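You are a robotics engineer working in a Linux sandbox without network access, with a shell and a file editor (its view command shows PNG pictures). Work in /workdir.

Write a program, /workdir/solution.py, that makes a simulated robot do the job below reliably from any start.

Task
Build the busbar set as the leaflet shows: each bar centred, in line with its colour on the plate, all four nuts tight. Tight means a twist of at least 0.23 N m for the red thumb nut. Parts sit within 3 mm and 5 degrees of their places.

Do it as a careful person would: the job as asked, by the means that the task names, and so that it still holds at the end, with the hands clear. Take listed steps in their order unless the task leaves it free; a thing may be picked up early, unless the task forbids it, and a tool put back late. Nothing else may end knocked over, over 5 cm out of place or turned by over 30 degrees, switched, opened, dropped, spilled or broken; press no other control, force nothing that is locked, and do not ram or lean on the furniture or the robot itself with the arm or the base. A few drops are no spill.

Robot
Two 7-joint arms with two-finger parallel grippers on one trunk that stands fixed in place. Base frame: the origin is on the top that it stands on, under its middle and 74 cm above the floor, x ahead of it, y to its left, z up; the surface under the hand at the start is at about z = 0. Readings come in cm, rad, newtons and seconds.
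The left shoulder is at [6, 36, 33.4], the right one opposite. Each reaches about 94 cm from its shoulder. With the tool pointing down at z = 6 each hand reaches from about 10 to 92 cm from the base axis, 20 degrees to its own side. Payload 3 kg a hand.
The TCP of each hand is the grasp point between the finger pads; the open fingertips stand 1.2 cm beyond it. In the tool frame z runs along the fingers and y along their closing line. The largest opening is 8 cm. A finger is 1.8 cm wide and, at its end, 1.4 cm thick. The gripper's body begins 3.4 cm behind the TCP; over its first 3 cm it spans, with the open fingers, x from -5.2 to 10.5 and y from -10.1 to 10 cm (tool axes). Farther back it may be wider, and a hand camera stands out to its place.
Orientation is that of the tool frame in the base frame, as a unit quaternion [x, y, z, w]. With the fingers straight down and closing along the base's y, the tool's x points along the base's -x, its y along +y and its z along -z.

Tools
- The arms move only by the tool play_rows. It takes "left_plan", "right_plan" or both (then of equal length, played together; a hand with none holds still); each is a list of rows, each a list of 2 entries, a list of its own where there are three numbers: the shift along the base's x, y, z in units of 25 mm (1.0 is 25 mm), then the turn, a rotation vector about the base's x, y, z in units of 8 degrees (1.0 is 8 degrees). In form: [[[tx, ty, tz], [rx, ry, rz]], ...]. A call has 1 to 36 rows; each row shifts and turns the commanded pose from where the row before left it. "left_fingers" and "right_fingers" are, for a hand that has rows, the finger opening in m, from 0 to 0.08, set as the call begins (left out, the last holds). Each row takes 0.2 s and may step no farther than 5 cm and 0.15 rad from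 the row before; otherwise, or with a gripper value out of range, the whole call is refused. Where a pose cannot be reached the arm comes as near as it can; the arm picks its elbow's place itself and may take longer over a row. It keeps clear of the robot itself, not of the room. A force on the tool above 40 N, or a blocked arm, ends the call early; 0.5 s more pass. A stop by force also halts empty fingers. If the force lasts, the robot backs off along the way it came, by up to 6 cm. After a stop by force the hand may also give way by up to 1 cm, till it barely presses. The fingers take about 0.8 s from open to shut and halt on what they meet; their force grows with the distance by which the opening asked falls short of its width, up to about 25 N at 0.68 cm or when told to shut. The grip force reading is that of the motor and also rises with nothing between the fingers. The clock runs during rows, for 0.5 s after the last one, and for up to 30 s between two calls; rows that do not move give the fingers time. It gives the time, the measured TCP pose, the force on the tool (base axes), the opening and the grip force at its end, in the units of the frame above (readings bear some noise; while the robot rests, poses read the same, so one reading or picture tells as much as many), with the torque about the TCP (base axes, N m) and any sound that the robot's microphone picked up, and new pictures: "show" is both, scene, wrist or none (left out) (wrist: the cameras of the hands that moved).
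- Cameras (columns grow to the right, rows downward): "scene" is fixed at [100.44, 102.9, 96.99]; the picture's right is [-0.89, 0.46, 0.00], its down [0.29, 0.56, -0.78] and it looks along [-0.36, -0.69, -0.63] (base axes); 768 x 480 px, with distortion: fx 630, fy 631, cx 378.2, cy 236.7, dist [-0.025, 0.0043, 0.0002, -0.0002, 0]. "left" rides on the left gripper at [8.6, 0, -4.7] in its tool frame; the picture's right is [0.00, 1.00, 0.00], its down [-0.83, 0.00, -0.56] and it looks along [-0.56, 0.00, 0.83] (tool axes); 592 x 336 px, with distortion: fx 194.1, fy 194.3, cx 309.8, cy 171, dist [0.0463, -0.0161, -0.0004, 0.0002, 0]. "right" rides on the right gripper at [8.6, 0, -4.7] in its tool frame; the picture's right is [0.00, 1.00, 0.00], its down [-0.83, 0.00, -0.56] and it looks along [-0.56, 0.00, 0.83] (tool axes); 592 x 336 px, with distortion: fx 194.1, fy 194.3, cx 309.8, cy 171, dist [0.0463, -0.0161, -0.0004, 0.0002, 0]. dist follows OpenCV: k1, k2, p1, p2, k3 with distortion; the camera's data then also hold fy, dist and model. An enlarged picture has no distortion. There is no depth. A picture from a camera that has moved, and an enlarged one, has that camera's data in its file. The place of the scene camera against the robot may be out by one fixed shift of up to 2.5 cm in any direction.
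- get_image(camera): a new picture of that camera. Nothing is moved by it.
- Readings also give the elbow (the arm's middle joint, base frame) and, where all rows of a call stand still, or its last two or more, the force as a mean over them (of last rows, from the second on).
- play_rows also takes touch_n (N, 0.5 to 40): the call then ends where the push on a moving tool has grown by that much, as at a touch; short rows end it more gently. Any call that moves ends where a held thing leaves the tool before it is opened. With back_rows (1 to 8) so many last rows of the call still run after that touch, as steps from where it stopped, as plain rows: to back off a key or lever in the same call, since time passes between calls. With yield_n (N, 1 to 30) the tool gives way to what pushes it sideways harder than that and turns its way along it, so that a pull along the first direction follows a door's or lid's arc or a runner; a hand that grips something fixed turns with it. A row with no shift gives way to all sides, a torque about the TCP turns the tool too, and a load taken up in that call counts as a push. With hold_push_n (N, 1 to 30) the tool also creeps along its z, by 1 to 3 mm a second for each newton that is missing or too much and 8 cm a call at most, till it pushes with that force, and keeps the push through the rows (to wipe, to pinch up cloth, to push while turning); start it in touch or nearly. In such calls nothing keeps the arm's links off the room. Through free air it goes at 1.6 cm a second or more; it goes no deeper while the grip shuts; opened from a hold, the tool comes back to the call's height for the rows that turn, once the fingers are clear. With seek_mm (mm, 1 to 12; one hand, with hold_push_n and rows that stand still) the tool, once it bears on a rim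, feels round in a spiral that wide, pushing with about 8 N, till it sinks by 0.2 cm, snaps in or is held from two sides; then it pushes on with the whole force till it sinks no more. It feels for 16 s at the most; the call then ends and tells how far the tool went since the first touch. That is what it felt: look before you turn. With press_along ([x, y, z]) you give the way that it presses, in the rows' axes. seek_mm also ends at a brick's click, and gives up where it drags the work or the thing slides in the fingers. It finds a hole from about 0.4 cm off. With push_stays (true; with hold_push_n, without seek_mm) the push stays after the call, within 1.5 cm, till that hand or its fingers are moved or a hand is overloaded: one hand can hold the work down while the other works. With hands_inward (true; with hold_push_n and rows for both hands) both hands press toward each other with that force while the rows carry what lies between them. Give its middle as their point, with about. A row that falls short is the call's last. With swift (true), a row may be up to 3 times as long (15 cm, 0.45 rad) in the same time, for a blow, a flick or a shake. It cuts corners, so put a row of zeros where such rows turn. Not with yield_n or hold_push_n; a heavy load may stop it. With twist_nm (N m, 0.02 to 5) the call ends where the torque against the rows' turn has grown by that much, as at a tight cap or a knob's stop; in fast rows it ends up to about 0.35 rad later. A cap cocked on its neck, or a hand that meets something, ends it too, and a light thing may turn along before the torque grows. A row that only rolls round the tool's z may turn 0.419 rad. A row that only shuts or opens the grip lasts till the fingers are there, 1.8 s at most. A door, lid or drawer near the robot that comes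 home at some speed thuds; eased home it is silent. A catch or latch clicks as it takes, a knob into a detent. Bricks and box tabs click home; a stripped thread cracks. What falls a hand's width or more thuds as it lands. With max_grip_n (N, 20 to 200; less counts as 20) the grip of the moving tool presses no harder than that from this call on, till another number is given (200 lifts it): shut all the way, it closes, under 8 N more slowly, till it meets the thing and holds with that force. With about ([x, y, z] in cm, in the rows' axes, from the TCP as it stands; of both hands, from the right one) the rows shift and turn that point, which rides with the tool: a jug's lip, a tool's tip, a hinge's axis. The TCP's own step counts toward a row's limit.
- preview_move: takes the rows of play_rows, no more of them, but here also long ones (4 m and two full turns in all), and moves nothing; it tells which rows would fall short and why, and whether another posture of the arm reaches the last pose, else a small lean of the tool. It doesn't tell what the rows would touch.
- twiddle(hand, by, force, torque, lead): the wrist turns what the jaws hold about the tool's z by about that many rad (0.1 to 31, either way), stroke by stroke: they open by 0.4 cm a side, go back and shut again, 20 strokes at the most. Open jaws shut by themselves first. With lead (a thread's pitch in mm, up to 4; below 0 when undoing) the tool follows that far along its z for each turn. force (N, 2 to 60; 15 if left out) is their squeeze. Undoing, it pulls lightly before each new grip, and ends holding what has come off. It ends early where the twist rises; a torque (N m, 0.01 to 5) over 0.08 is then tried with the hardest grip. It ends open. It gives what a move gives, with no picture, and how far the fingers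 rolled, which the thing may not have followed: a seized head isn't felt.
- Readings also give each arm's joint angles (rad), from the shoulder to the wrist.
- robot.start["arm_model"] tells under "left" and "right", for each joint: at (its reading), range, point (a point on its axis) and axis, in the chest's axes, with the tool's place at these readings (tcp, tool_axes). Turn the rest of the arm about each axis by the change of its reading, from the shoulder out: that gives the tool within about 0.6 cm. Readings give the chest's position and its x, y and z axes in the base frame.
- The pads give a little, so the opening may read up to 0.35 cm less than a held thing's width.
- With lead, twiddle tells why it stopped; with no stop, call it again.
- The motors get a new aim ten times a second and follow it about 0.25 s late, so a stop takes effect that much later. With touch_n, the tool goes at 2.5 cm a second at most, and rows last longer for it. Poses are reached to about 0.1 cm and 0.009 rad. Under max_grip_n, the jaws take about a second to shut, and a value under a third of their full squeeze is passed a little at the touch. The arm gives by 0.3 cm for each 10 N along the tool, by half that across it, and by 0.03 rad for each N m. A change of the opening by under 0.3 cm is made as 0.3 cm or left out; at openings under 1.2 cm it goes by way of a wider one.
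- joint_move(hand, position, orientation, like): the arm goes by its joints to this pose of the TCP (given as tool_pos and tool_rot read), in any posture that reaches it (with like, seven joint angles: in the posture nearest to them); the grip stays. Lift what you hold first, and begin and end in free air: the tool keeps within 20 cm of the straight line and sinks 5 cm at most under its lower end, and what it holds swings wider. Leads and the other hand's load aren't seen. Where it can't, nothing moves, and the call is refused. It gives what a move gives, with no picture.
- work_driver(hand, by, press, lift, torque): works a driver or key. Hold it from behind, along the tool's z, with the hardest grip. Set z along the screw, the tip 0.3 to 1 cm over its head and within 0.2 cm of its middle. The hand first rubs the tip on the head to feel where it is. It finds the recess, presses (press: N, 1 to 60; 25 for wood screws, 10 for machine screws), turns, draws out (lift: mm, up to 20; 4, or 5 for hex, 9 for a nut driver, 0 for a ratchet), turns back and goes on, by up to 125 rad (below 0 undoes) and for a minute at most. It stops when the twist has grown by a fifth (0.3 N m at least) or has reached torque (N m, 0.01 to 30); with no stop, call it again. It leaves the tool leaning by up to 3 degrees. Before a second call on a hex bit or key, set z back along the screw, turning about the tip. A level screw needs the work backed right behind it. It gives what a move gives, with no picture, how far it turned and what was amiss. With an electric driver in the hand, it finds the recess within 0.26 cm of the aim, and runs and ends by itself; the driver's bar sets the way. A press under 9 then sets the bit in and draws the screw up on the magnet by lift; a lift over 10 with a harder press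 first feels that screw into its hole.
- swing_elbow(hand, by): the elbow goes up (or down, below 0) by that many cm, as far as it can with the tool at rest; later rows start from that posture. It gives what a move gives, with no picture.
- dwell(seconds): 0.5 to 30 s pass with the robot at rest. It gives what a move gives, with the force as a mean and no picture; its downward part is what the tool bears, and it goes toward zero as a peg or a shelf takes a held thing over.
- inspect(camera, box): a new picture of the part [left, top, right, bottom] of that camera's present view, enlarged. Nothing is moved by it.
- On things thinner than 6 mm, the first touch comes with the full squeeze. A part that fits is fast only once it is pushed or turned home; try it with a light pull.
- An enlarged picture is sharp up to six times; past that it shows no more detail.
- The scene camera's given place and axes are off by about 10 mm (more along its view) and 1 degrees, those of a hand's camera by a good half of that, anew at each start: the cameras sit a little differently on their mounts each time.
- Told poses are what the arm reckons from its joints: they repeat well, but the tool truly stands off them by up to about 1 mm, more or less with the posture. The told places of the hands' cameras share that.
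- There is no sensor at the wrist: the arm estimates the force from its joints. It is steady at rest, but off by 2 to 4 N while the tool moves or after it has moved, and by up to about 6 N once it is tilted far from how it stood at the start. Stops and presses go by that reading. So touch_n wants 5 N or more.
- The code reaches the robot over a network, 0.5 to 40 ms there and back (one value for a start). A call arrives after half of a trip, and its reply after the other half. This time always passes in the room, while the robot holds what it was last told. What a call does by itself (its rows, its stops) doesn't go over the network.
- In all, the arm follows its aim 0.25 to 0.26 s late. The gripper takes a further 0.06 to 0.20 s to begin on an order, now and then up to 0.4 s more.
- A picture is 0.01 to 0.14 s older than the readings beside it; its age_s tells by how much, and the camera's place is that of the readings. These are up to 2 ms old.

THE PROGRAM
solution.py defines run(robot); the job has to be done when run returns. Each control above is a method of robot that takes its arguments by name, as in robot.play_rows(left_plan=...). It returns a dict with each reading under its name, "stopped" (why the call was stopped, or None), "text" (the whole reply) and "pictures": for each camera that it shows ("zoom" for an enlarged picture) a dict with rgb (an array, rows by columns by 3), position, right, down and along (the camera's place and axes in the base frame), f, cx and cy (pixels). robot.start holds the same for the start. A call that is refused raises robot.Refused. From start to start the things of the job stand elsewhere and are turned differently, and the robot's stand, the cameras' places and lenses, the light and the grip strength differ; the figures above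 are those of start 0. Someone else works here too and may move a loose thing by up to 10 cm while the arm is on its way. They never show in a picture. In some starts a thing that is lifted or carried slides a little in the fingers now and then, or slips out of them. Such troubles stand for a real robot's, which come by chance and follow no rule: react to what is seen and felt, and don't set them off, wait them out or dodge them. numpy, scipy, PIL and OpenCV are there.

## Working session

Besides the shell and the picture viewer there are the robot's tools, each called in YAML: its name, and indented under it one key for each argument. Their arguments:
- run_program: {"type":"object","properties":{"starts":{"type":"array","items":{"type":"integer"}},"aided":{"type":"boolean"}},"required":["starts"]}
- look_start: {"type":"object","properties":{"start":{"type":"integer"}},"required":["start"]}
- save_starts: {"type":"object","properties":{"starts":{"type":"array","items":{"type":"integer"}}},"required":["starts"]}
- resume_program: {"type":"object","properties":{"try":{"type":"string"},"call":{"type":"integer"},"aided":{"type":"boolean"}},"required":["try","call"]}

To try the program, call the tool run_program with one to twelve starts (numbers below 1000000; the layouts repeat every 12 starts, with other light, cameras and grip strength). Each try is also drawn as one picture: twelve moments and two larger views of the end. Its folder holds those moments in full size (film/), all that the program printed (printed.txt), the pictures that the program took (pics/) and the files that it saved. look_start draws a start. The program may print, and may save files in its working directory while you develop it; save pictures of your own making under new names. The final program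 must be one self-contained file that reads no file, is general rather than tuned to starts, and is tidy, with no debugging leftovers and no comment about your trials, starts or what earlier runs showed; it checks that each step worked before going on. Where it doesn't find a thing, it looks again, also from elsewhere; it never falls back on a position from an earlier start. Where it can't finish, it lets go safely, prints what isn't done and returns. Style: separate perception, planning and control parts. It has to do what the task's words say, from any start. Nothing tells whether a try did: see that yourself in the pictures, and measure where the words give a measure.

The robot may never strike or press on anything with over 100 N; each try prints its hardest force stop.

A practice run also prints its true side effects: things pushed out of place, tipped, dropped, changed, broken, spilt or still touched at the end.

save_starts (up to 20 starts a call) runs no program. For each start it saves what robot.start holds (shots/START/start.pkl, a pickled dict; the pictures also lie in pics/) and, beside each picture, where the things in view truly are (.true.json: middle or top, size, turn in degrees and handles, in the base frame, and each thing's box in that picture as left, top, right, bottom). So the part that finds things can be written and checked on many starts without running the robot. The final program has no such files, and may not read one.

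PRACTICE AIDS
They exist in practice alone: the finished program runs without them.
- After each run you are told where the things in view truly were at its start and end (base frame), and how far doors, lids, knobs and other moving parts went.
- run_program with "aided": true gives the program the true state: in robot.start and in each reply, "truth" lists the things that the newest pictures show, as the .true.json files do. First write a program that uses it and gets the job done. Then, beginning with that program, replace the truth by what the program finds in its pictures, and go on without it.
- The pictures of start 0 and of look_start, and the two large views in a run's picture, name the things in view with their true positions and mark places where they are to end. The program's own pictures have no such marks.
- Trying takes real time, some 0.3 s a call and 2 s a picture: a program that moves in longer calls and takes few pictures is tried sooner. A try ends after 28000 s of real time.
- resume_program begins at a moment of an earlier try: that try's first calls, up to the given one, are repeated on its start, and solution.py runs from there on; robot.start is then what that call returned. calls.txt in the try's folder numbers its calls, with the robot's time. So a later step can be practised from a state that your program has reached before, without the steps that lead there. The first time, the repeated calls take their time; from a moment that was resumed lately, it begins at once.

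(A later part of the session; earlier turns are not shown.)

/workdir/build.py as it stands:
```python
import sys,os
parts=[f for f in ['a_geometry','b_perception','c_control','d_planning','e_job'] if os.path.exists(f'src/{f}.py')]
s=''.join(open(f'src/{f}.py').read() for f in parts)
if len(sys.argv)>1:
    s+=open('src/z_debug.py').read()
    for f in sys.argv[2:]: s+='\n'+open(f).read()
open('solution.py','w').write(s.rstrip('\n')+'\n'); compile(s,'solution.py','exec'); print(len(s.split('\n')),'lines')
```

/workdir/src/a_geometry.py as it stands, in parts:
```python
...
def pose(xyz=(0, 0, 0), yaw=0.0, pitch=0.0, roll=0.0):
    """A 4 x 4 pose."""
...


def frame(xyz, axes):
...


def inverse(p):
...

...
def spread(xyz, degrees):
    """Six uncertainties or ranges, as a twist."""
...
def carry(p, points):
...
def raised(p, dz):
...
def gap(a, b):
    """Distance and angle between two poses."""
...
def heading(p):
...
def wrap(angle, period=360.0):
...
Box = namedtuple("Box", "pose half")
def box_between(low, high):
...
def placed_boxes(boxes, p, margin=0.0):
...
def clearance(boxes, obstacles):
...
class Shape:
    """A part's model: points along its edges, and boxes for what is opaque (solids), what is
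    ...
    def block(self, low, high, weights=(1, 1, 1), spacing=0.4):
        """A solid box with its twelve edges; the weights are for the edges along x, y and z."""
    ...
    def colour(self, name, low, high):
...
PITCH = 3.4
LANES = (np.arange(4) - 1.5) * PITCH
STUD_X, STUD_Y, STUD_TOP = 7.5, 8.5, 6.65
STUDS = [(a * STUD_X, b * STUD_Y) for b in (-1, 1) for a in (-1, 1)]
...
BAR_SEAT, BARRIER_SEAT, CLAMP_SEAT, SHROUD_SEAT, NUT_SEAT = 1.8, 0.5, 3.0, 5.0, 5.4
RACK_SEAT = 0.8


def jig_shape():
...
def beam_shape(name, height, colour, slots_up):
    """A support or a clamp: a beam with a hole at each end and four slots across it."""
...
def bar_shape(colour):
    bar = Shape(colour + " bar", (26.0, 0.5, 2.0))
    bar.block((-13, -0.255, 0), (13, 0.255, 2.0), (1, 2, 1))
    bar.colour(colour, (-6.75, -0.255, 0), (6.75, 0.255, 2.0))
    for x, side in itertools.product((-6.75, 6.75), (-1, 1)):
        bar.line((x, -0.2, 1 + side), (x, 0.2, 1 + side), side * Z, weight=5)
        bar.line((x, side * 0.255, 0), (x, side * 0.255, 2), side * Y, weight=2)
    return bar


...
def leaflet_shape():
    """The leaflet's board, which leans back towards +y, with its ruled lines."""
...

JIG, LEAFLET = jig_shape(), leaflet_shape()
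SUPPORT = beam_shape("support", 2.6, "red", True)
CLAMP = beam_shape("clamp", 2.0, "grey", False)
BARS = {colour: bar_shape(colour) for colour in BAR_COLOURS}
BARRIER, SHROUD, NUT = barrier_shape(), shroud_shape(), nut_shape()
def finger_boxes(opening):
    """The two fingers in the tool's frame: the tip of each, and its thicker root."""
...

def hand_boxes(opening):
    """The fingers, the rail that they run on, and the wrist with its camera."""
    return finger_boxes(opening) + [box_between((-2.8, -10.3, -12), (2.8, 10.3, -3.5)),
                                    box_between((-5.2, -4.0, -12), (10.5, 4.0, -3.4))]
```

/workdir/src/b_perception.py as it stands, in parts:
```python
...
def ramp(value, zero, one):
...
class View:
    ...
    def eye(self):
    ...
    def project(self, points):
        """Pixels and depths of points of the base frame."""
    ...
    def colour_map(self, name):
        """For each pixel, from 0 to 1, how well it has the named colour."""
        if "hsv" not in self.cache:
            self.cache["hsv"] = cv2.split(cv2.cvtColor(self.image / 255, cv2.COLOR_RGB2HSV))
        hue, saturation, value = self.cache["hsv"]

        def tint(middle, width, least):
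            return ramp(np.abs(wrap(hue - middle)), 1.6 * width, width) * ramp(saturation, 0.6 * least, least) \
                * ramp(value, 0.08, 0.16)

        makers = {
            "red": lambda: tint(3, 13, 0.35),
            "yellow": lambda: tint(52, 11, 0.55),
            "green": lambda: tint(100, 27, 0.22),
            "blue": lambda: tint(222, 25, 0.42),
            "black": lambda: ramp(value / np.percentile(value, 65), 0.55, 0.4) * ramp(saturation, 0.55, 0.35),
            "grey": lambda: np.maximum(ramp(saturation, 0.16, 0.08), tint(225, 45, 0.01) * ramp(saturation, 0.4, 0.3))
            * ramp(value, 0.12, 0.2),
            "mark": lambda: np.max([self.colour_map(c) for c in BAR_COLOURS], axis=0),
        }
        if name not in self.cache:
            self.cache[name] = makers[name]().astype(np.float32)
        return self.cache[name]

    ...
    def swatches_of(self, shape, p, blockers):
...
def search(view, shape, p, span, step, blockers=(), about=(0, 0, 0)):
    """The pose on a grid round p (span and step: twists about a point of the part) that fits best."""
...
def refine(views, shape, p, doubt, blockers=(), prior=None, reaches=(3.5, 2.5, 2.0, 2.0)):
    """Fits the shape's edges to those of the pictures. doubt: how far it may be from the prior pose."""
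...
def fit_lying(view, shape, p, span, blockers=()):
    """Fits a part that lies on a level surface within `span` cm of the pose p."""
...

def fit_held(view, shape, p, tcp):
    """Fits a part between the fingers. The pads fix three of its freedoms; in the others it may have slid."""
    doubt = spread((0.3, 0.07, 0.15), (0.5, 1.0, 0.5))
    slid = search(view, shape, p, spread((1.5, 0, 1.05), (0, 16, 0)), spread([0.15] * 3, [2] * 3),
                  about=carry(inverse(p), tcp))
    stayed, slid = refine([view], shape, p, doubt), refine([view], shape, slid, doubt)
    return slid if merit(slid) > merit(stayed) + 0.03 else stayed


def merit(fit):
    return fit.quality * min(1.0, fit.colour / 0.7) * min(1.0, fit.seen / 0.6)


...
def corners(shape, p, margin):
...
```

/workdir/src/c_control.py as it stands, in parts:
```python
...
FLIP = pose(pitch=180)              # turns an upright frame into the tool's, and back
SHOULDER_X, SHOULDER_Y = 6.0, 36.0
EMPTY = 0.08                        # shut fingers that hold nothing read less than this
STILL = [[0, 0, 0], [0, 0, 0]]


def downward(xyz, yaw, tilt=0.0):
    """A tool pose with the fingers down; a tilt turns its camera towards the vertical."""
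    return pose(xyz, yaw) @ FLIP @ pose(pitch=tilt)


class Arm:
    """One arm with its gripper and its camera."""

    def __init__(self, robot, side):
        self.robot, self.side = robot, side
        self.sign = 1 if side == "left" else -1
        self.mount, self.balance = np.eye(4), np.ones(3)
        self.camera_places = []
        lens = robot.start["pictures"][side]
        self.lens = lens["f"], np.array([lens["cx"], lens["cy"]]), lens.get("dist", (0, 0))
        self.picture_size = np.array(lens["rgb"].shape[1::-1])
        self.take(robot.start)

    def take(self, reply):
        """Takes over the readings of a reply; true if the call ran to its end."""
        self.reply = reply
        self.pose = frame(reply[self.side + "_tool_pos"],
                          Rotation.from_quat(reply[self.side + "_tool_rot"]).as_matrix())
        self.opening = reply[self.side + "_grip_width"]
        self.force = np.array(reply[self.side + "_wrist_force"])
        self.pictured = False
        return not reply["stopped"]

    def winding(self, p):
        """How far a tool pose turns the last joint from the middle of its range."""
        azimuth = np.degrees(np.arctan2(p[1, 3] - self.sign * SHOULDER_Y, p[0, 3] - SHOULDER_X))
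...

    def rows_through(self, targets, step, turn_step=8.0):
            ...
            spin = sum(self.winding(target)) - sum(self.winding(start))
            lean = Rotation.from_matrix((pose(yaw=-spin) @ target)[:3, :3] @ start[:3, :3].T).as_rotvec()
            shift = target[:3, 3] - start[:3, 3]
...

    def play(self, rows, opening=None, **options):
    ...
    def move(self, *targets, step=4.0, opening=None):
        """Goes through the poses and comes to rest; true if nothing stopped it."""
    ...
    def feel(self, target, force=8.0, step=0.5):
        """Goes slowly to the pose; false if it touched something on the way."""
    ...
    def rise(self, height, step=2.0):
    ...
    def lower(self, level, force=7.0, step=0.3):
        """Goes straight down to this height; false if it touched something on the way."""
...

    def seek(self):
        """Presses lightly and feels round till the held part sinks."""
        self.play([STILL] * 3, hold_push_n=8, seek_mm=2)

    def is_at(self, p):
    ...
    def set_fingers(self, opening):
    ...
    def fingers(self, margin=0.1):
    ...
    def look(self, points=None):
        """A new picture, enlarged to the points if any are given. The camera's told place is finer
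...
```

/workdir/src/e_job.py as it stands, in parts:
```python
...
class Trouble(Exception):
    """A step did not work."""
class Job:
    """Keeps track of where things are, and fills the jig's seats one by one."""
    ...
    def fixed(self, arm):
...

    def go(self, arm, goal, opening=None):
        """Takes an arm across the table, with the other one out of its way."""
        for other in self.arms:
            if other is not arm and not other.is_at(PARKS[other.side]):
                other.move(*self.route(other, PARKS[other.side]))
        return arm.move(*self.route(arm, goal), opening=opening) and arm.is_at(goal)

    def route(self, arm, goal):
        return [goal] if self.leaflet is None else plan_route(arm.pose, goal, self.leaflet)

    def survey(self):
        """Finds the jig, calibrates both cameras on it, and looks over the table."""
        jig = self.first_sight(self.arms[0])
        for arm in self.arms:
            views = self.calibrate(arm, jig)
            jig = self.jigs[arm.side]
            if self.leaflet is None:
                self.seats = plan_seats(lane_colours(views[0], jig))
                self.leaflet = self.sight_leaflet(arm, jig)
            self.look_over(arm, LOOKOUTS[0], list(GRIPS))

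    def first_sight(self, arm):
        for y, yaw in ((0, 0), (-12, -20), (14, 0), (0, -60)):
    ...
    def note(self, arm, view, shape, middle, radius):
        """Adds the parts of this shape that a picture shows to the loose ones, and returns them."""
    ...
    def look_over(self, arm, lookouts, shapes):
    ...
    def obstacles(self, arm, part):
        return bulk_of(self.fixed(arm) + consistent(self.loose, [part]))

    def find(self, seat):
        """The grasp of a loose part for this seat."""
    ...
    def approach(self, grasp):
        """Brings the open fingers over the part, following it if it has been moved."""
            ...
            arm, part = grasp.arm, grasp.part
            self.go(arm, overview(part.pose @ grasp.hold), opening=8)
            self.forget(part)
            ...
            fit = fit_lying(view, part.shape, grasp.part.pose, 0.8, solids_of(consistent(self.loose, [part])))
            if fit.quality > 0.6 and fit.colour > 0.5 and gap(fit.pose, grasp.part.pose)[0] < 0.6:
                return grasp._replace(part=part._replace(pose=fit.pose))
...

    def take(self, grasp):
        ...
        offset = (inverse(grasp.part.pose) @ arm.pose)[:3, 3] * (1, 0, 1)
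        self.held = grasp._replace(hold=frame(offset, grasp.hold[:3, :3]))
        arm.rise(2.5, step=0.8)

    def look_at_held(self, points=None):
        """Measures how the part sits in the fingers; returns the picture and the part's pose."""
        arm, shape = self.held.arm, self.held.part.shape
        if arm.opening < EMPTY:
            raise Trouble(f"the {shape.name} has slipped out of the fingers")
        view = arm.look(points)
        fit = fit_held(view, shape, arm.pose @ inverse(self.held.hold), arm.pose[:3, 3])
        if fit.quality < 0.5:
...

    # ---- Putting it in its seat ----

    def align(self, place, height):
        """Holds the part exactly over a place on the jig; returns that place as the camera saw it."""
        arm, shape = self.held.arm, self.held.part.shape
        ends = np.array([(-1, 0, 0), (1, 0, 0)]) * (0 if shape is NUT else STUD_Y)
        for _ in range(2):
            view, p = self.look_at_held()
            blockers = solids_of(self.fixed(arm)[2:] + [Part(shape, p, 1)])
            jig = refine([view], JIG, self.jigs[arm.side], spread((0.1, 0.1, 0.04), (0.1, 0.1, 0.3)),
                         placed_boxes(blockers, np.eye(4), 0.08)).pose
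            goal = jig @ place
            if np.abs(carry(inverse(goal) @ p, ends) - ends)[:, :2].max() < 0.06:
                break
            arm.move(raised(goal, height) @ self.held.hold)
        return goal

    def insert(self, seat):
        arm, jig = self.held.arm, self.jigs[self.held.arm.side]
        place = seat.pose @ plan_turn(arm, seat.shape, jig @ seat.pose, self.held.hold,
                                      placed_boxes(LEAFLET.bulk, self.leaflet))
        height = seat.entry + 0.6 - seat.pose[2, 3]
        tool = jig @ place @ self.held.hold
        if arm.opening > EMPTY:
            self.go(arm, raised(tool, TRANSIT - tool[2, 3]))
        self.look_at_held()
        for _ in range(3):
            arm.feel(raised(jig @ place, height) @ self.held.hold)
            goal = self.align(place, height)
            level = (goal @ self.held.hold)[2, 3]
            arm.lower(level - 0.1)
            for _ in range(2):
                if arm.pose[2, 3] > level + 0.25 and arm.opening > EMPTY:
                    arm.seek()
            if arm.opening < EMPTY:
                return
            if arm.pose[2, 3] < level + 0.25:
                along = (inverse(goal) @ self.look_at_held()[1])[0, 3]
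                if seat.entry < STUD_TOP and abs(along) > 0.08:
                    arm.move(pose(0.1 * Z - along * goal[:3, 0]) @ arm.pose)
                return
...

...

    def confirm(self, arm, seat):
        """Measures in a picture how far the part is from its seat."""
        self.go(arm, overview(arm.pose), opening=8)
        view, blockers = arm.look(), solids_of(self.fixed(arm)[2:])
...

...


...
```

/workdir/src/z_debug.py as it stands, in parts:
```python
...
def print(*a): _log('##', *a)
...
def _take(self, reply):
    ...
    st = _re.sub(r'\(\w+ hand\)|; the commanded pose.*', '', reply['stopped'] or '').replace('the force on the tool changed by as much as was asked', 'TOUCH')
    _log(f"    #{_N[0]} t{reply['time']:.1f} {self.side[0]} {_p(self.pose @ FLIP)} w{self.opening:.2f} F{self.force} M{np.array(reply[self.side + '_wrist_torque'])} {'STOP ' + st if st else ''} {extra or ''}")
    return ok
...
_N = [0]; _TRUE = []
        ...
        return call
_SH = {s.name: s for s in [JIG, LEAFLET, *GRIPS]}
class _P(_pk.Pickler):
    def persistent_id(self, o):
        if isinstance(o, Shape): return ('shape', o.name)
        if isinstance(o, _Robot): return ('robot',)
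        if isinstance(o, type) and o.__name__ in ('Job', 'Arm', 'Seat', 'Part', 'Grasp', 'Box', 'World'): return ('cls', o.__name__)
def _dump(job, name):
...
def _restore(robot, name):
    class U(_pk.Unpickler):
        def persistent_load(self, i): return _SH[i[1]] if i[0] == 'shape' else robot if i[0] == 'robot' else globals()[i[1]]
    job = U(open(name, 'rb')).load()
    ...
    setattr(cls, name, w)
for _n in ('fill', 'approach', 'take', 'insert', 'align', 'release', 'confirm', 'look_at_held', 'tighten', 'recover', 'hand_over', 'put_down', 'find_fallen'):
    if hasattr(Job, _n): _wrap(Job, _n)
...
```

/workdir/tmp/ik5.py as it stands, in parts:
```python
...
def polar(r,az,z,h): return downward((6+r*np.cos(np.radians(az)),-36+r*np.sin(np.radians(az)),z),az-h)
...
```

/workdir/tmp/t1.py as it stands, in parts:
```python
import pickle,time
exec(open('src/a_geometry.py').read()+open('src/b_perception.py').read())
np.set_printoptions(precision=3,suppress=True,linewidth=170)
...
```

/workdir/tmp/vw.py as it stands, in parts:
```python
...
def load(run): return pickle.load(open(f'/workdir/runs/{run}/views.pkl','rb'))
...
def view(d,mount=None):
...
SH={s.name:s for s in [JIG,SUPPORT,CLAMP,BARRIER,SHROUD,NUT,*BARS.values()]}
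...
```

View /workdir/tmp/scenes0.png

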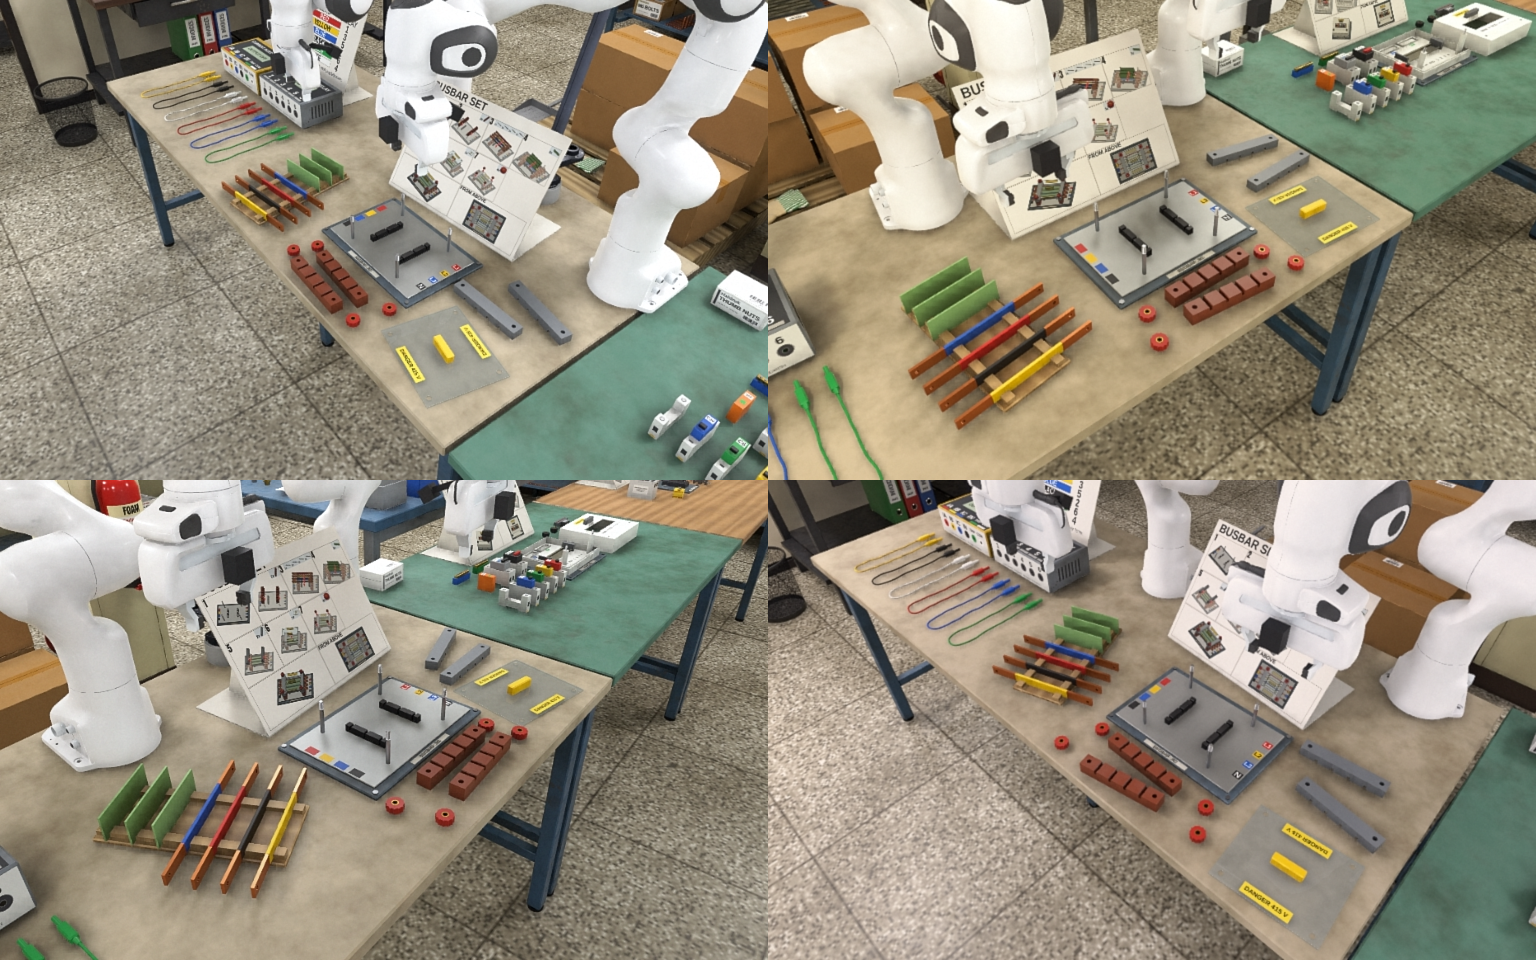

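```bash
cd /workdir/tmp && cat > cop.py <<'E'
from vw import *
cop=Shape('c',(26,.5,2)); cop.colour('c',(7,-.25,0),(10.5,.25,2)); cop.colour('c',(-7,-.25,0),(-10.5,.25,2))
for s in (0,1,4,5,7,8,11):
    V=load(f'016_start{s}'); out={}
    for d in V:
        fs=[f for f in d['fits'] if f['q']>.8 and f['c']>.4 and f['shape'] in SH and f['shape']!='jig']
        if not fs: continue
        v=view(d); v.colour_map('red'); H=np.dstack(v.cache['hsv'])
        for f in fs:
            for nm,sh in [(f['shape'],SH[f['shape']])]+([('copper',cop)] if 'bar' in f['shape'].split() else []):
                n,p=v.swatches_of(sh,f['pose'],[Box(*b) for b in f['blockers']])
                if len(p): px=np.round(v.project(carry(f['pose'],p))[0]).astype(int); out.setdefault(nm,[]).append(H[px[:,1],px[:,0]])
    o=[]
    for k in ('copper','support','red bar','nut'):
        if k in out:
            a=np.vstack(out[k]); a[:,0]=wrap(a[:,0]); q=np.percentile(a,[15,50,85],axis=0)
            o.append(f"{k} h{q[:,0].round()} s{q[:,1]} v{q[:,2]}")
    print(s,' '.join(o))
E
python3 cop.py
```

```text
0 copper h[10. 22. 24.] s[0.55 0.64 0.75] v[0.4  0.59 0.8 ] support h[10. 12. 14.] s[0.38 0.56 0.64] v[0.22 0.48 0.57] red bar h[1. 2. 7.] s[0.58 0.68 0.78] v[0.39 0.6  0.82]
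1 copper h[ 9. 23. 30.] s[0.53 0.68 0.77] v[0.39 0.52 0.75] support h[10. 13. 15.] s[0.42 0.58 0.66] v[0.23 0.48 0.56] red bar h[ 2.  3. 10.] s[0.67 0.71 0.81] v[0.39 0.56 0.77]
4 copper h[12. 22. 24.] s[0.57 0.66 0.75] v[0.36 0.49 0.67] support h[11. 13. 14.] s[0.4  0.56 0.64] v[0.23 0.44 0.54] red bar h[2. 3. 7.] s[0.61 0.71 0.79] v[0.36 0.56 0.76] nut h[4. 5. 5.] s[0.72 0.73 0.73] v[0.67 0.67 0.68]
5 copper h[ 1. 21. 24.] s[0.34 0.66 0.78] v[0.31 0.42 0.62] support h[ 9. 11. 13.] s[0.38 0.55 0.64] v[0.2  0.43 0.5 ] red bar h[-0.  1.  3.] s[0.61 0.71 0.8 ] v[0.37 0.56 0.68]
7 copper h[ 2. 22. 35.] s[0.4  0.65 0.74] v[0.37 0.55 0.75] support h[ 9. 12. 14.] s[0.41 0.56 0.65] v[0.21 0.44 0.57] red bar h[1. 2. 5.] s[0.63 0.71 0.78] v[0.39 0.61 0.77] nut h[ 4.  4. 12.] s[0.66 0.74 0.79] v[0.33 0.39 0.63]
8 copper h[ 9. 22. 53.] s[0.26 0.65 0.76] v[0.3  0.45 0.67] support h[10. 13. 14.] s[0.32 0.56 0.65] v[0.2  0.42 0.53] red bar h[ 2.  3. 21.] s[0.63 0.71 0.8 ] v[0.36 0.56 0.72] nut h[4. 4. 4.] s[0.73 0.74 0.75] v[0.69 0.69 0.7 ]
11 copper h[ 1. 22. 23.] s[0.59 0.66 0.75] v[0.34 0.48 0.65] support h[10. 13. 14.] s[0.42 0.58 0.68] v[0.21 0.38 0.46] red bar h[1. 2. 3.] s[0.6  0.7  0.77] v[0.38 0.55 0.74] nut h[ 9. 11. 12.] s[0.52 0.54 0.56] v[0.66 0.67 0.68]
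```

```bash
cd /workdir && cp -r src src_v1 && python3 - <<'E'
s=open('src/a_geometry.py').read()
s=s.replace('''    bar.colour(colour, (-6.75, -0.255, 0), (6.75, 0.255, 2.0))
''','''    for name, start, end in ((colour, -6.75, 6.75), ("copper", -13, -6.75), ("copper", 6.75, 13)):
        bar.colour(name, (start, -0.255, 0), (end, 0.255, 2.0))
''')
s=s.replace('beam_shape("support", 2.6, "red", True)','beam_shape("support", 2.6, "brown", True)')
s=s.replace('''JIG, LEAFLET = jig_shape(), leaflet_shape()''','''def rack_shape():
    """The rack in which the bars and barriers stand; they run along its x."""
    rack = Shape("rack", (13.0, 30.0, 1.6))
    rack.block((-6.5, -15, 0), (6.5, 15, RACK_SEAT))
    for x in (-5, 5):
        rack.block((x - 0.8, -15, 0), (x + 0.8, 15, 1.6))
    rack.bulk = rack.solids
    return rack


def column_shape():
    """The foot of an arm, with the room that the robot keeps round it."""
    column = Shape("column", (24.0, 24.0, 45.0))
    column.bulk = [Box(pose(22.5 * Z, yaw), np.array([12.0, 5.0, 22.5])) for yaw in (0, 45, 90, 135)]
    return column


JIG, LEAFLET, RACK, COLUMN = jig_shape(), leaflet_shape(), rack_shape(), column_shape()''')
a=s.index('\n\n\ndef hand_boxes')
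s=s[:a].rstrip('\n')+'''


def hand_boxes(opening):
    """The fingers, the rail that they run on, and the wrist with its camera."""
    return finger_boxes(opening) + [box_between((-2.8, -10.3, -12), (2.8, 10.3, -3.5)),
                                    box_between((-5.3, -2.4, -12), (11.0, 2.4, -4.2))]
'''
open('src/a_geometry.py','w').write(s)

s=open('src/b_perception.py').read()
s=s.replace('''            "red": lambda: tint(3, 13, 0.35),
''','''            "red": lambda: tint(2, 11, 0.35),
            "brown": lambda: tint(12, 8, 0.3),
            "copper": lambda: tint(22, 6, 0.45),
''')
a=s.index('def fit_held'); b=s.index('def merit')
s=s[:a]+'''def fit_held(view, shape, tool, hold):
    """Fits a part between the fingers. The pads fix three of its freedoms; in the others it may have slid."""
    def in_part(shifts, degrees):
        axes = np.round(np.abs(hold[:3, :3]))
        return spread(axes @ shifts, axes @ degrees)

    p, turning = tool @ inverse(hold), 0.4 if shape is NUT else 1
    slid = search(view, shape, p, in_part((1.5, 0, 1.05), (0, 16, 0)) * turning, spread([0.15] * 3, [2] * 3),
                  about=hold[:3, 3])
    slid = refine([view], shape, slid, in_part((0.3, 0.07, 0.15), (0.5, 1.0, 0.5)))
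    stayed = refine([view], shape, p, in_part((0.04, 0.07, 0.05), (0.5, 0.3, 0.5)))
    return slid if slid.quality > stayed.quality + 0.05 else stayed


'''+s[b:]
open('src/b_perception.py','w').write(s)

s=open('src/c_control.py').read()
s=s.replace('''STILL = [[0, 0, 0], [0, 0, 0]]
''','''STILL = [[0, 0, 0], [0, 0, 0]]

# Close to its own foot an arm needs its hand tucked in under the wrist, one way round or the other.
# For each posture: the tool's heading against the arm when the last joint is in the middle of its range,
# and the place (distance from the shoulder's axis, height) and joints at which the arm changes over.
Posture = namedtuple("Posture", "middle radius height joints")
PLAIN = Posture(-45, 36, 15, [-0.28, -0.19, 0.0, 2.85, 0.0, 0.48, -0.79])
TUCKED = [Posture(87, 27, 12, [-1.26, 0.22, 1.12, 2.61, 2.7, -0.47, -1.1]),
          Posture(183, 27, 12, [0.71, 0.22, -1.12, 2.61, -2.7, -0.47, -0.47])]
CHANGE_AZIMUTH = 16
''')
s=s.replace('''        self.camera_places = []
''','''        self.camera_places, self.posture = [], PLAIN
''')
s=s.replace('''        self.force = np.array(reply[self.side + "_wrist_force"])
''','''        self.force = np.array(reply[self.side + "_wrist_force"])
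        self.joints = reply[self.side + "_joint angles"]
''')
a=s.index('    def winding'); b=s.index('            lean = Rotation')
s=s[:a]+'''    def polar(self, p):
        """A pose's distance from the shoulder's axis, and its azimuth."""
        x, y = p[:2, 3] - (SHOULDER_X, self.sign * SHOULDER_Y)
        return np.hypot(x, y), np.degrees(np.arctan2(y, x))

    def winding(self, p, posture):
        """How far a tool pose turns the last joint from the middle of its range."""
        return wrap(heading(p @ FLIP) - self.polar(p)[1] - self.sign * posture.middle)

    def posture_for(self, p):
        if self.polar(p)[0] > (31.5 if self.posture is PLAIN else 32.5):
            return PLAIN
        return min(TUCKED, key=lambda posture: abs(self.winding(p, posture)) - 30 * (posture is self.posture))

    def gate(self, posture):
        """The pose at which the arm takes up a posture, or leaves it."""
        shoulder = pose((SHOULDER_X, self.sign * SHOULDER_Y, 0), self.sign * CHANGE_AZIMUTH)
        return shoulder @ downward((posture.radius, 0, posture.height), self.sign * posture.middle)

    def change_posture(self, posture):
        gate = self.gate(posture)
        done = self.take(self.robot.joint_move(hand=self.side, position=gate[:3, 3].tolist(), like=posture.joints,
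                                               orientation=Rotation.from_matrix(gate[:3, :3]).as_quat().tolist()))
        self.posture = min([PLAIN] + TUCKED, key=lambda p: abs(p.joints[4] - self.joints[4]))
        return done

    def rows_through(self, targets, step, turn_step=8.0):
        """Rows that lead through the poses, turning the way round that the wrist allows."""
        path = [self.pose]
        wound = self.sign * (np.degrees(self.joints[6]) + 45)
        wound += wrap(self.winding(self.pose, self.posture) - wound)
        for target in targets:
            start = path[-1]
            spin = self.winding(target, self.posture) - wound + self.polar(target)[1] - self.polar(start)[1]
            if abs(wrap(spin)) < 10:
                spin = wrap(spin)
            wound += spin - self.polar(target)[1] + self.polar(start)[1]
'''+s[b:]
s=s.replace('''    def seek(self):
        """Presses lightly and feels round till the held part sinks."""
        self.play([STILL] * 3, hold_push_n=8, seek_mm=2)
''','''    def seek(self, width):
        """Presses lightly and feels round till the held part sinks."""
        self.play([STILL] * 3, hold_push_n=8, seek_mm=10 * width)

    def screw(self, angle, torque):
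        """Turns a nut down (rad); returns how far, and whether the twist rose to the torque."""
        self.take(self.robot.twiddle(hand=self.side, by=float(np.clip(angle, 0.1, 31)), force=15, torque=torque,
                                     lead=10 * THREAD_PITCH))
        return self.reply.get("fingers rolled", 0.0), "torque asked" in (self.reply["stopped"] or "")
''')
open('src/c_control.py','w').write(s.rstrip('\n')+'\n')
s=open('src/a_geometry.py').read()
s=s.replace("RACK_SEAT = 0.8\n","THREAD_TOP, THREAD_PITCH = 6.1, 0.125\nRACK_SEAT = 0.8\n")
open('src/a_geometry.py','w').write(s)
E
cat > src/d_planning.py <<'E'


# ======================================================================================
# Planning
# ======================================================================================

# A place on the jig: the part's pose there, and the height at which its underside can first catch.
Seat = namedtuple("Seat", "name shape pose entry")
Part = namedtuple("Part", "shape pose merit")
# How an upright part is held: places of the TCP along it (best first), its height, the width between
# the pads, and how much wider the fingers may go in its seat.
Grip = namedtuple("Grip", "places height width spare")
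Grasp = namedtuple("Grasp", "arm part hold opening room")     # hold: the tool's pose in the part's frame

GRIPS = {
    SUPPORT: Grip((0, -3.4, 3.4, -5.5, 5.5), 2.75, 2.8, 0.7),
    BARRIER: Grip((0, -3, 3, -4.5, 4.5), 4.65, 0.3, 1.0),
    CLAMP: Grip((-1.7, 1.7, -5.4, 5.4), 2.2, 2.8, 0.8),
    SHROUD: Grip((0,), 1.9, 1.6, 1.2),
    NUT: Grip((0,), 1.55, 2.9, 0.9),
    **{bar: Grip((0, -3, 3), 1.9, 0.5, 1.0) for bar in BARS.values()},
}
TRANSIT = 16.0          # the height at which an empty hand crosses the table
CARRY = 10.0            # the height of a carried part's underside, clear of all that stands on the jig
SWEEP = 14.5            # how far the hand or a carried part stands out from the TCP
PARKS = {"left": downward((45, 48, 30), -45), "right": downward((45, -48, 30), 45)}
COLUMNS = [Part(COLUMN, pose((SHOULDER_X, side * SHOULDER_Y, 0)), 1) for side in (-1, 1)]

# Poses from which a hand overlooks the table: a first round, and a second one from other sides.
LOOKOUTS = [
    {"left": [downward((60, 10, 21), 0, 22), downward((44, 31, 21), 0, 22)],
     "right": [downward((60, -14, 21), 0, 22), downward((54, -38, 21), 0, 22), downward((38, -46, 21), 0, 22)]},
    {"left": [downward((60, 12, 21), -90, 22), downward((42, 32, 21), -90, 22), downward((50, 5, 24), -150, 15)],
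     "right": [downward((60, -10, 21), 90, 22), downward((56, -36, 21), 90, 22), downward((40, -42, 21), 90, 22)]},
]


def plan_seats(colours):
    """The seats in the leaflet's order; the nuts go crosswise."""
    sides = (("right", -STUD_Y), ("left", STUD_Y))
    return ([Seat(f"{side} support", SUPPORT, pose((0, y, 0)), STUD_TOP) for side, y in sides]
            + [Seat(f"{colour} bar", BARS[colour], pose((x, 0, BAR_SEAT), 90), SUPPORT.size[2])
               for colour, x in zip(colours, LANES)]
            + [Seat(f"barrier {k + 1}", BARRIER, pose(((k - 1) * PITCH, 0, BARRIER_SEAT), 90), SUPPORT.size[2])
               for k in range(3)]
            + [Seat(f"{side} clamp", CLAMP, pose((0, y, CLAMP_SEAT)), STUD_TOP) for side, y in sides]
            + [Seat("shroud", SHROUD, pose((0, 0, SHROUD_SEAT), 90), STUD_TOP)]
            + [Seat(f"nut {k + 1}", NUT, pose((*STUDS[stud], THREAD_TOP)), STUD_TOP)
               for k, stud in enumerate((3, 0, 1, 2))])


def stock_rest(shape):
    """How a part lies before it is used: upright, on the table or in the rack."""
    return pose(RACK_SEAT * Z) if shape.size[1] < 1 else np.eye(4)


def plan_rack(parts):
    """The rack, from the row of bars and barriers that stand in it."""
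    thin = [part for part in parts if part.shape.size[1] < 1]
    rows = [[p.pose for p in thin if abs((inverse(first.pose) @ p.pose)[0, 3]) < 3
             and abs(wrap(heading(p.pose) - heading(first.pose), 180)) < 4] for first in thin]
    row = max(rows, key=len, default=[])
    across = [(inverse(row[0]) @ p)[1, 3] for p in row]
    return [Part(RACK, raised(row[0] @ pose((min(across) + max(across)) / 2 * Y), -RACK_SEAT), 1)] if row else []


def turns(shape):
    """The turns about its z that leave a part as it was."""
    return [pose(yaw=yaw) for yaw in range(0, 360, 30 if shape is NUT else 180)]


def bulk_of(parts):
    return [box for part in parts for box in placed_boxes(part.shape.bulk, part.pose)]


def solids_of(parts):
    return [box for part in parts for box in placed_boxes(part.shape.solids, part.pose)]


def consistent(parts, fixed):
    """The parts without those that would have to lie inside a fixed thing, or inside a surer part."""
    kept = []
    for part in sorted(parts, key=lambda p: (p.merit > 0.7 and p.shape is not NUT, p.merit), reverse=True):
        if clearance(bulk_of([part]), bulk_of(fixed + kept)) > -0.12:
            kept.append(part)
    return kept


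def strain(arm, tool):
    """How awkward a tool pose is for an arm: 0 for easy ones, about 1 at its limits."""
    posture = arm.posture_for(tool)
    winding = abs(arm.winding(tool, posture))
    return (ramp(winding, 95, 160) + winding / 1000 + max(0.0, (arm.polar(tool)[0] - 45) / 40) ** 2
            + 0.1 * (posture is not PLAIN))


def plan_grasps(arms, part, obstacles):
    """The ways to take a part, best first."""
    grip, ranked = GRIPS[part.shape], []
    for turn, (rank, place) in itertools.product(turns(part.shape), enumerate(grip.places)):
        turned, hold = part._replace(pose=part.pose @ turn), downward((place, 0, grip.height), 0)
        for opening in (grip.width + 1.3, grip.width + 0.9, grip.width + 0.55):
            hand = placed_boxes(hand_boxes(opening), turned.pose @ hold)
            room = min(clearance(hand[:4], obstacles), clearance(hand[4:], obstacles) - 0.4)
            if room > 0.3:
                break
        ranked += [(8 * max(0.3 - room, 0) + 0.1 * abs(place) + strain(arm, turned.pose @ hold),
                    Grasp(arm, turned, hold, opening, room)) for arm in arms]
    return [grasp for _, grasp in sorted(ranked, key=lambda entry: entry[0])]


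def plan_turn(arm, shape, goal, hold, obstacles):
    """Which way round the part best goes to its goal."""
    def cost(turn):
        tool = goal @ turn @ hold
        return strain(arm, tool) - min(clearance(placed_boxes(hand_boxes(0), tool), obstacles), 2.0)
    return min(turns(shape), key=cost)


def plan_route(start, goal, height, leaflet):
    """Poses that lead up to the height, round the front of the leaflet, and down to the goal."""
    route = [raised(p, max(0.0, height - p[2, 3])) for p in (start, goal)]
    distance, angle = gap(*route)
    if leaflet is not None and (distance > 15 or angle > 60):
        front = carry(leaflet, [(side * LEAFLET.size[0] / 2, 5.5, 0) for side in (-1, 1)])[:, 0].max() + SWEEP
        route[1:1] = [pose((front - p[0, 3]) * X) @ p for p in route if p[0, 3] < front]
    route = [start] + route + [goal]
    return [b for a, b in zip(route, route[1:]) if max(gap(a, b)) > 0.001] or [goal]


def overview(arm, tool):
    """The pose from which the hand's camera looks down on what the tool would grasp."""
    posture = arm.posture_for(tool)
    height, tilt = (TRANSIT, 14) if posture is PLAIN else (posture.height, 0)
    return downward((*tool[:2, 3], height), heading(tool @ FLIP), tilt)
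E
python3 - <<'E'
s=open('/workdir/src/e_job.py').read()
a=s.index("    def go(self"); b=s.index("    def survey")
s=s[:a]+'''    def go(self, arm, goal, opening=None):
        """Takes an arm across the table, with the other one out of its way."""
        for other in self.arms:
            if other is not arm and not other.is_at(PARKS[other.side]):
                self.travel(other, PARKS[other.side])
        return self.travel(arm, goal, opening)

    def travel(self, arm, goal, opening=None):
        def follow(end):
            if arm.posture is not PLAIN:
                return arm.move(*plan_route(arm.pose, end, arm.posture.height - 0.5, None), opening=opening)
            height = CARRY + self.held.hold[2, 3] if self.held and self.held.arm is arm else TRANSIT
            return arm.move(*plan_route(arm.pose, end, height, self.leaflet), opening=opening)

        wanted = arm.posture_for(goal)
        for posture in (PLAIN, wanted):
            if arm.posture not in (posture, wanted):
                if not (follow(arm.gate(arm.posture)) and arm.change_posture(posture)):
                    return False
        return follow(goal) and arm.is_at(goal)

'''+s[b:]
s=s.replace("            self.look_over(arm, LOOKOUTS[0], list(GRIPS))\n","            self.look_over(arm, LOOKOUTS[0], list(GRIPS))\n        self.rack = plan_rack(self.loose)\n")
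s=s.replace("bulk_of(self.fixed(arm) + consistent(self.loose, [part]))","bulk_of(self.fixed(arm) + self.rack + COLUMNS + consistent(self.loose, [part]))")
s=s.replace("overview(part.pose","overview(arm, part.pose").replace("overview(arm.pose)","overview(arm, arm.pose)")
s=s.replace("fit.quality > 0.6 and fit.colour > 0.5 and","fit.quality > 0.65 and fit.colour > 0.25 and")
a=s.index("    # ---- Putting it in its seat ----")
s=s[:a]+'''    # ---- Putting it in its seat ----

    def sight_jig(self, arm, view, part, doubt):
        blockers = placed_boxes(solids_of(self.fixed(arm)[2:] + [part]), np.eye(4), 0.08)
        return refine([view], JIG, self.jigs[arm.side], spread((1, 1, 0.4), (1, 1, 3)) * doubt, blockers).pose

    def align(self, place, height):
        """Holds the part exactly over a place on the jig; returns that place as the camera saw it."""
        arm, shape = self.held.arm, self.held.part.shape
        ends = np.array([(-1, 0, 0), (1, 0, 0)]) * (0 if shape is NUT else STUD_Y)
        for _ in range(2):
            view, p = self.look_at_held()
            goal = self.sight_jig(arm, view, Part(shape, p, 1), 0.01 if shape is NUT else 0.05) @ place
            if np.abs(carry(inverse(goal) @ p, ends) - ends)[:, :2].max() < 0.06:
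                break
            arm.move(raised(goal, height) @ self.held.hold)
        return goal

    def insert(self, seat):
        arm, jig = self.held.arm, self.jigs[self.held.arm.side]
        place = seat.pose @ plan_turn(arm, seat.shape, jig @ seat.pose, self.held.hold,
                                      placed_boxes(LEAFLET.bulk, self.leaflet))
        height = seat.entry + 0.6 - seat.pose[2, 3]
        self.check_grip()
        self.go(arm, raised(jig @ place, CARRY - (jig @ place)[2, 3]) @ self.held.hold)
        self.look_at_held()
        for _ in range(3):
            arm.feel(raised(jig @ place, height) @ self.held.hold)
            goal = self.align(place, height)
            level = (goal @ self.held.hold)[2, 3]
            arm.lower(level - (0.3 if seat.shape is NUT else 0.1))
            for _ in range(2):
                if arm.pose[2, 3] > level + 0.25 and arm.opening > EMPTY:
                    arm.seek(0.4 if seat.shape is NUT else 0.2)
            self.check_grip()
            if arm.pose[2, 3] < level + 0.25:
                return
            arm.rise(level + height + 0.3 - arm.pose[2, 3], step=1.0)
        raise Trouble(f"the {seat.shape.name} does not go into its seat")

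    def release(self):
        arm, grip = self.held.arm, GRIPS[self.held.part.shape]
        arm.set_fingers(grip.width + grip.spare)
        self.held = None
        arm.rise(3, step=1.0)

    def measure(self, arm, seat):
        """Where a picture from above shows the part against its seat; None if it is not near there."""
        self.go(arm, overview(arm, arm.pose), opening=8)
        view = arm.look()
        jig = self.sight_jig(arm, view, Part(seat.shape, self.jigs[arm.side] @ seat.pose, 1), 0.1)
        fit = fit_lying(view, seat.shape, jig @ seat.pose, 0.8,
                        placed_boxes(solids_of(self.fixed(arm)[2:]), np.eye(4), -0.05))
        return inverse(jig @ seat.pose) @ fit.pose if fit.quality > 0.55 else None

    def nudge(self, arm, seat, along):
        """Slides a bar or a barrier along its slots to the middle."""
        grip, goal = GRIPS[seat.shape], self.jigs[arm.side] @ seat.pose
        hold = downward(grip.height * Z, 0)
        part = Part(seat.shape, goal @ pose(along * X) @ plan_turn(arm, seat.shape, goal, hold, []), 1)
        self.go(arm, raised(part.pose @ hold, 2.5), opening=grip.width + grip.spare)
        self.take(Grasp(arm, part, hold, grip.width + grip.spare, 0))
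        arm.move(pose(0.15 * Z - along * goal[:3, 0]) @ arm.pose)
        self.release()

    def confirm(self, arm, seat):
        for last in (False, False, True):
            offset = self.measure(arm, seat)
            if offset is None or np.linalg.norm(offset[1:3, 3]) > 0.3 or gap(offset, np.eye(4))[1] > 3:
                break
            if seat.entry < STUD_TOP and abs(offset[0, 3]) > 0.14 and not last:
                self.nudge(arm, seat, offset[0, 3])
            elif abs(offset[0, 3]) < 0.25:
                print(f"{seat.name}: {10 * np.linalg.norm(offset[:3, 3]):.1f} mm from its place")
                return
        raise Trouble(f"the {seat.name} is not in its place")

    # ---- The nuts ----

    def nut_height(self, arm, seat):
        """How high over the plate the nut between the open fingers sits on its stud."""
        jig = self.jigs[arm.side]
        p = raised(jig @ seat.pose, arm.pose[2, 3] - GRIPS[NUT].height - (jig @ seat.pose)[2, 3])
        view = arm.look(corners(NUT, p, 1.5))
        p = search(view, NUT, p, spread((0.1, 0.1, 0.9), (0, 0, 0)), spread([0.1] * 3, [1] * 3))
        fit = refine([view], NUT, p, spread((0.04, 0.04, 1), (1, 1, 1)), prior=jig @ seat.pose)
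        if fit.quality < 0.6:
            raise Trouble(f"{seat.name} is not on its stud")
        return (inverse(jig) @ fit.pose)[2, 3]

    def run_down(self, seat):
        """Screws the held nut down to just above the shroud: one that bears alone would tilt its clamp."""
        arm, self.held = self.held.arm, None
        print("start", self.nut_height(arm, seat))
        left = (THREAD_TOP - NUT_SEAT - 0.12) / THREAD_PITCH * 2 * np.pi
        for _ in range(4):
            rolled, bears = arm.screw(left, 0.08)
            left -= rolled
            print("height", self.nut_height(arm, seat), left)
            if left < 1.0:
                break
        arm.rise(3)

    def tighten(self, seat, torque):
        arm = self.arms[int(seat.pose[1, 3] < 0)]
        goal, hold = self.jigs[arm.side] @ pose((*seat.pose[:2, 3], NUT_SEAT + 0.1)), downward(GRIPS[NUT].height * Z, 0)
        tool = goal @ plan_turn(arm, NUT, goal, hold, placed_boxes(LEAFLET.bulk, self.leaflet)) @ hold
        self.go(arm, raised(tool, 2), opening=4.5)
        arm.lower(tool[2, 3], step=0.5)
        before = self.nut_height(arm, seat)
        rolled, tight = arm.screw(14, torque)
        print(seat.name, torque, before, self.nut_height(arm, seat), rolled, tight)
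        arm.rise(3)
        return rolled, tight

    def fill(self, seat):
        for _ in range(5):
            try:
                grasp = self.approach(self.find(seat))
                self.take(grasp)
                grasp.arm.rise(2.5, step=0.8)
                self.insert(seat)
                if seat.shape is NUT:
                    self.run_down(seat)
                else:
                    self.release()
                    self.confirm(grasp.arm, seat)
                self.built.append(seat)
                return
            except Trouble as trouble:
                print(trouble)
                if self.held and self.held.arm.opening < EMPTY:
                    arm, self.held = self.held.arm, None
                    self.go(arm, overview(arm, arm.pose), opening=8)
                    if not self.note(arm, arm.look(), seat.shape, arm.pose[:2, 3], 20):
                        raise Trouble("lost")
                elif self.held:
                    raise
        raise Trouble("gave up")


def run(robot):
    job = Job(robot)
    try:
        job.survey()
        for seat in job.seats:
            job.fill(seat)
        for torque in (0.08, 0.35, 0.35):
            _dump(job, f"state{_N[0]}.pkl")
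            for seat in job.seats[12:]:
                job.tighten(seat, torque)
        _dump(job, f"state{_N[0]}.pkl")
    except Trouble as trouble:
        print(trouble)
'''
s=s.replace('''        self.held = grasp._replace(hold=frame(offset, grasp.hold[:3, :3]))
        arm.rise(2.5, step=0.8)
''','''        self.held = grasp._replace(hold=frame(offset, grasp.hold[:3, :3]))

    def check_grip(self):
        if self.held.arm.opening < EMPTY:
            raise Trouble(f"the {self.held.part.shape.name} has slipped out of the fingers")
''')
s=s.replace('''        if arm.opening < EMPTY:
            raise Trouble(f"the {shape.name} has slipped out of the fingers")
        view = arm.look(points)
        fit = fit_held(view, shape, arm.pose @ inverse(self.held.hold), arm.pose[:3, 3])''','''        self.check_grip()
        view = arm.look(points)
        fit = fit_held(view, shape, arm.pose, self.held.hold)''')
open('/workdir/src/e_job.py','w').write(s)
s=open('/workdir/src/z_debug.py').read()
s=s.replace("[JIG, LEAFLET, *GRIPS]","[JIG, LEAFLET, RACK, COLUMN, *GRIPS]")
s=s.replace("        if isinstance(o, _Robot)","        if isinstance(o, Posture): return ('posture', ([PLAIN] + TUCKED).index(o))\n        if isinstance(o, _Robot)")
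s=s.replace("return _SH[i[1]] if i[0] == 'shape' else","return _SH[i[1]] if i[0] == 'shape' else ([PLAIN] + TUCKED)[i[1]] if i[0] == 'posture' else")
s=s.replace("{'STOP ' + st if st else ''}","{'' if self.posture is PLAIN and reply[self.side + '_elbow'][2] > 48 else str(np.array(self.joints)) + ' EL' + str(reply[self.side + '_elbow'])} {'STOP ' + st if st else ''}")
s=s.replace("'tighten',","'tighten', 'nudge', 'run_down',")
open('/workdir/src/z_debug.py','w').write(s)
E
python3 build.py debug
```

```text
1426 lines
```

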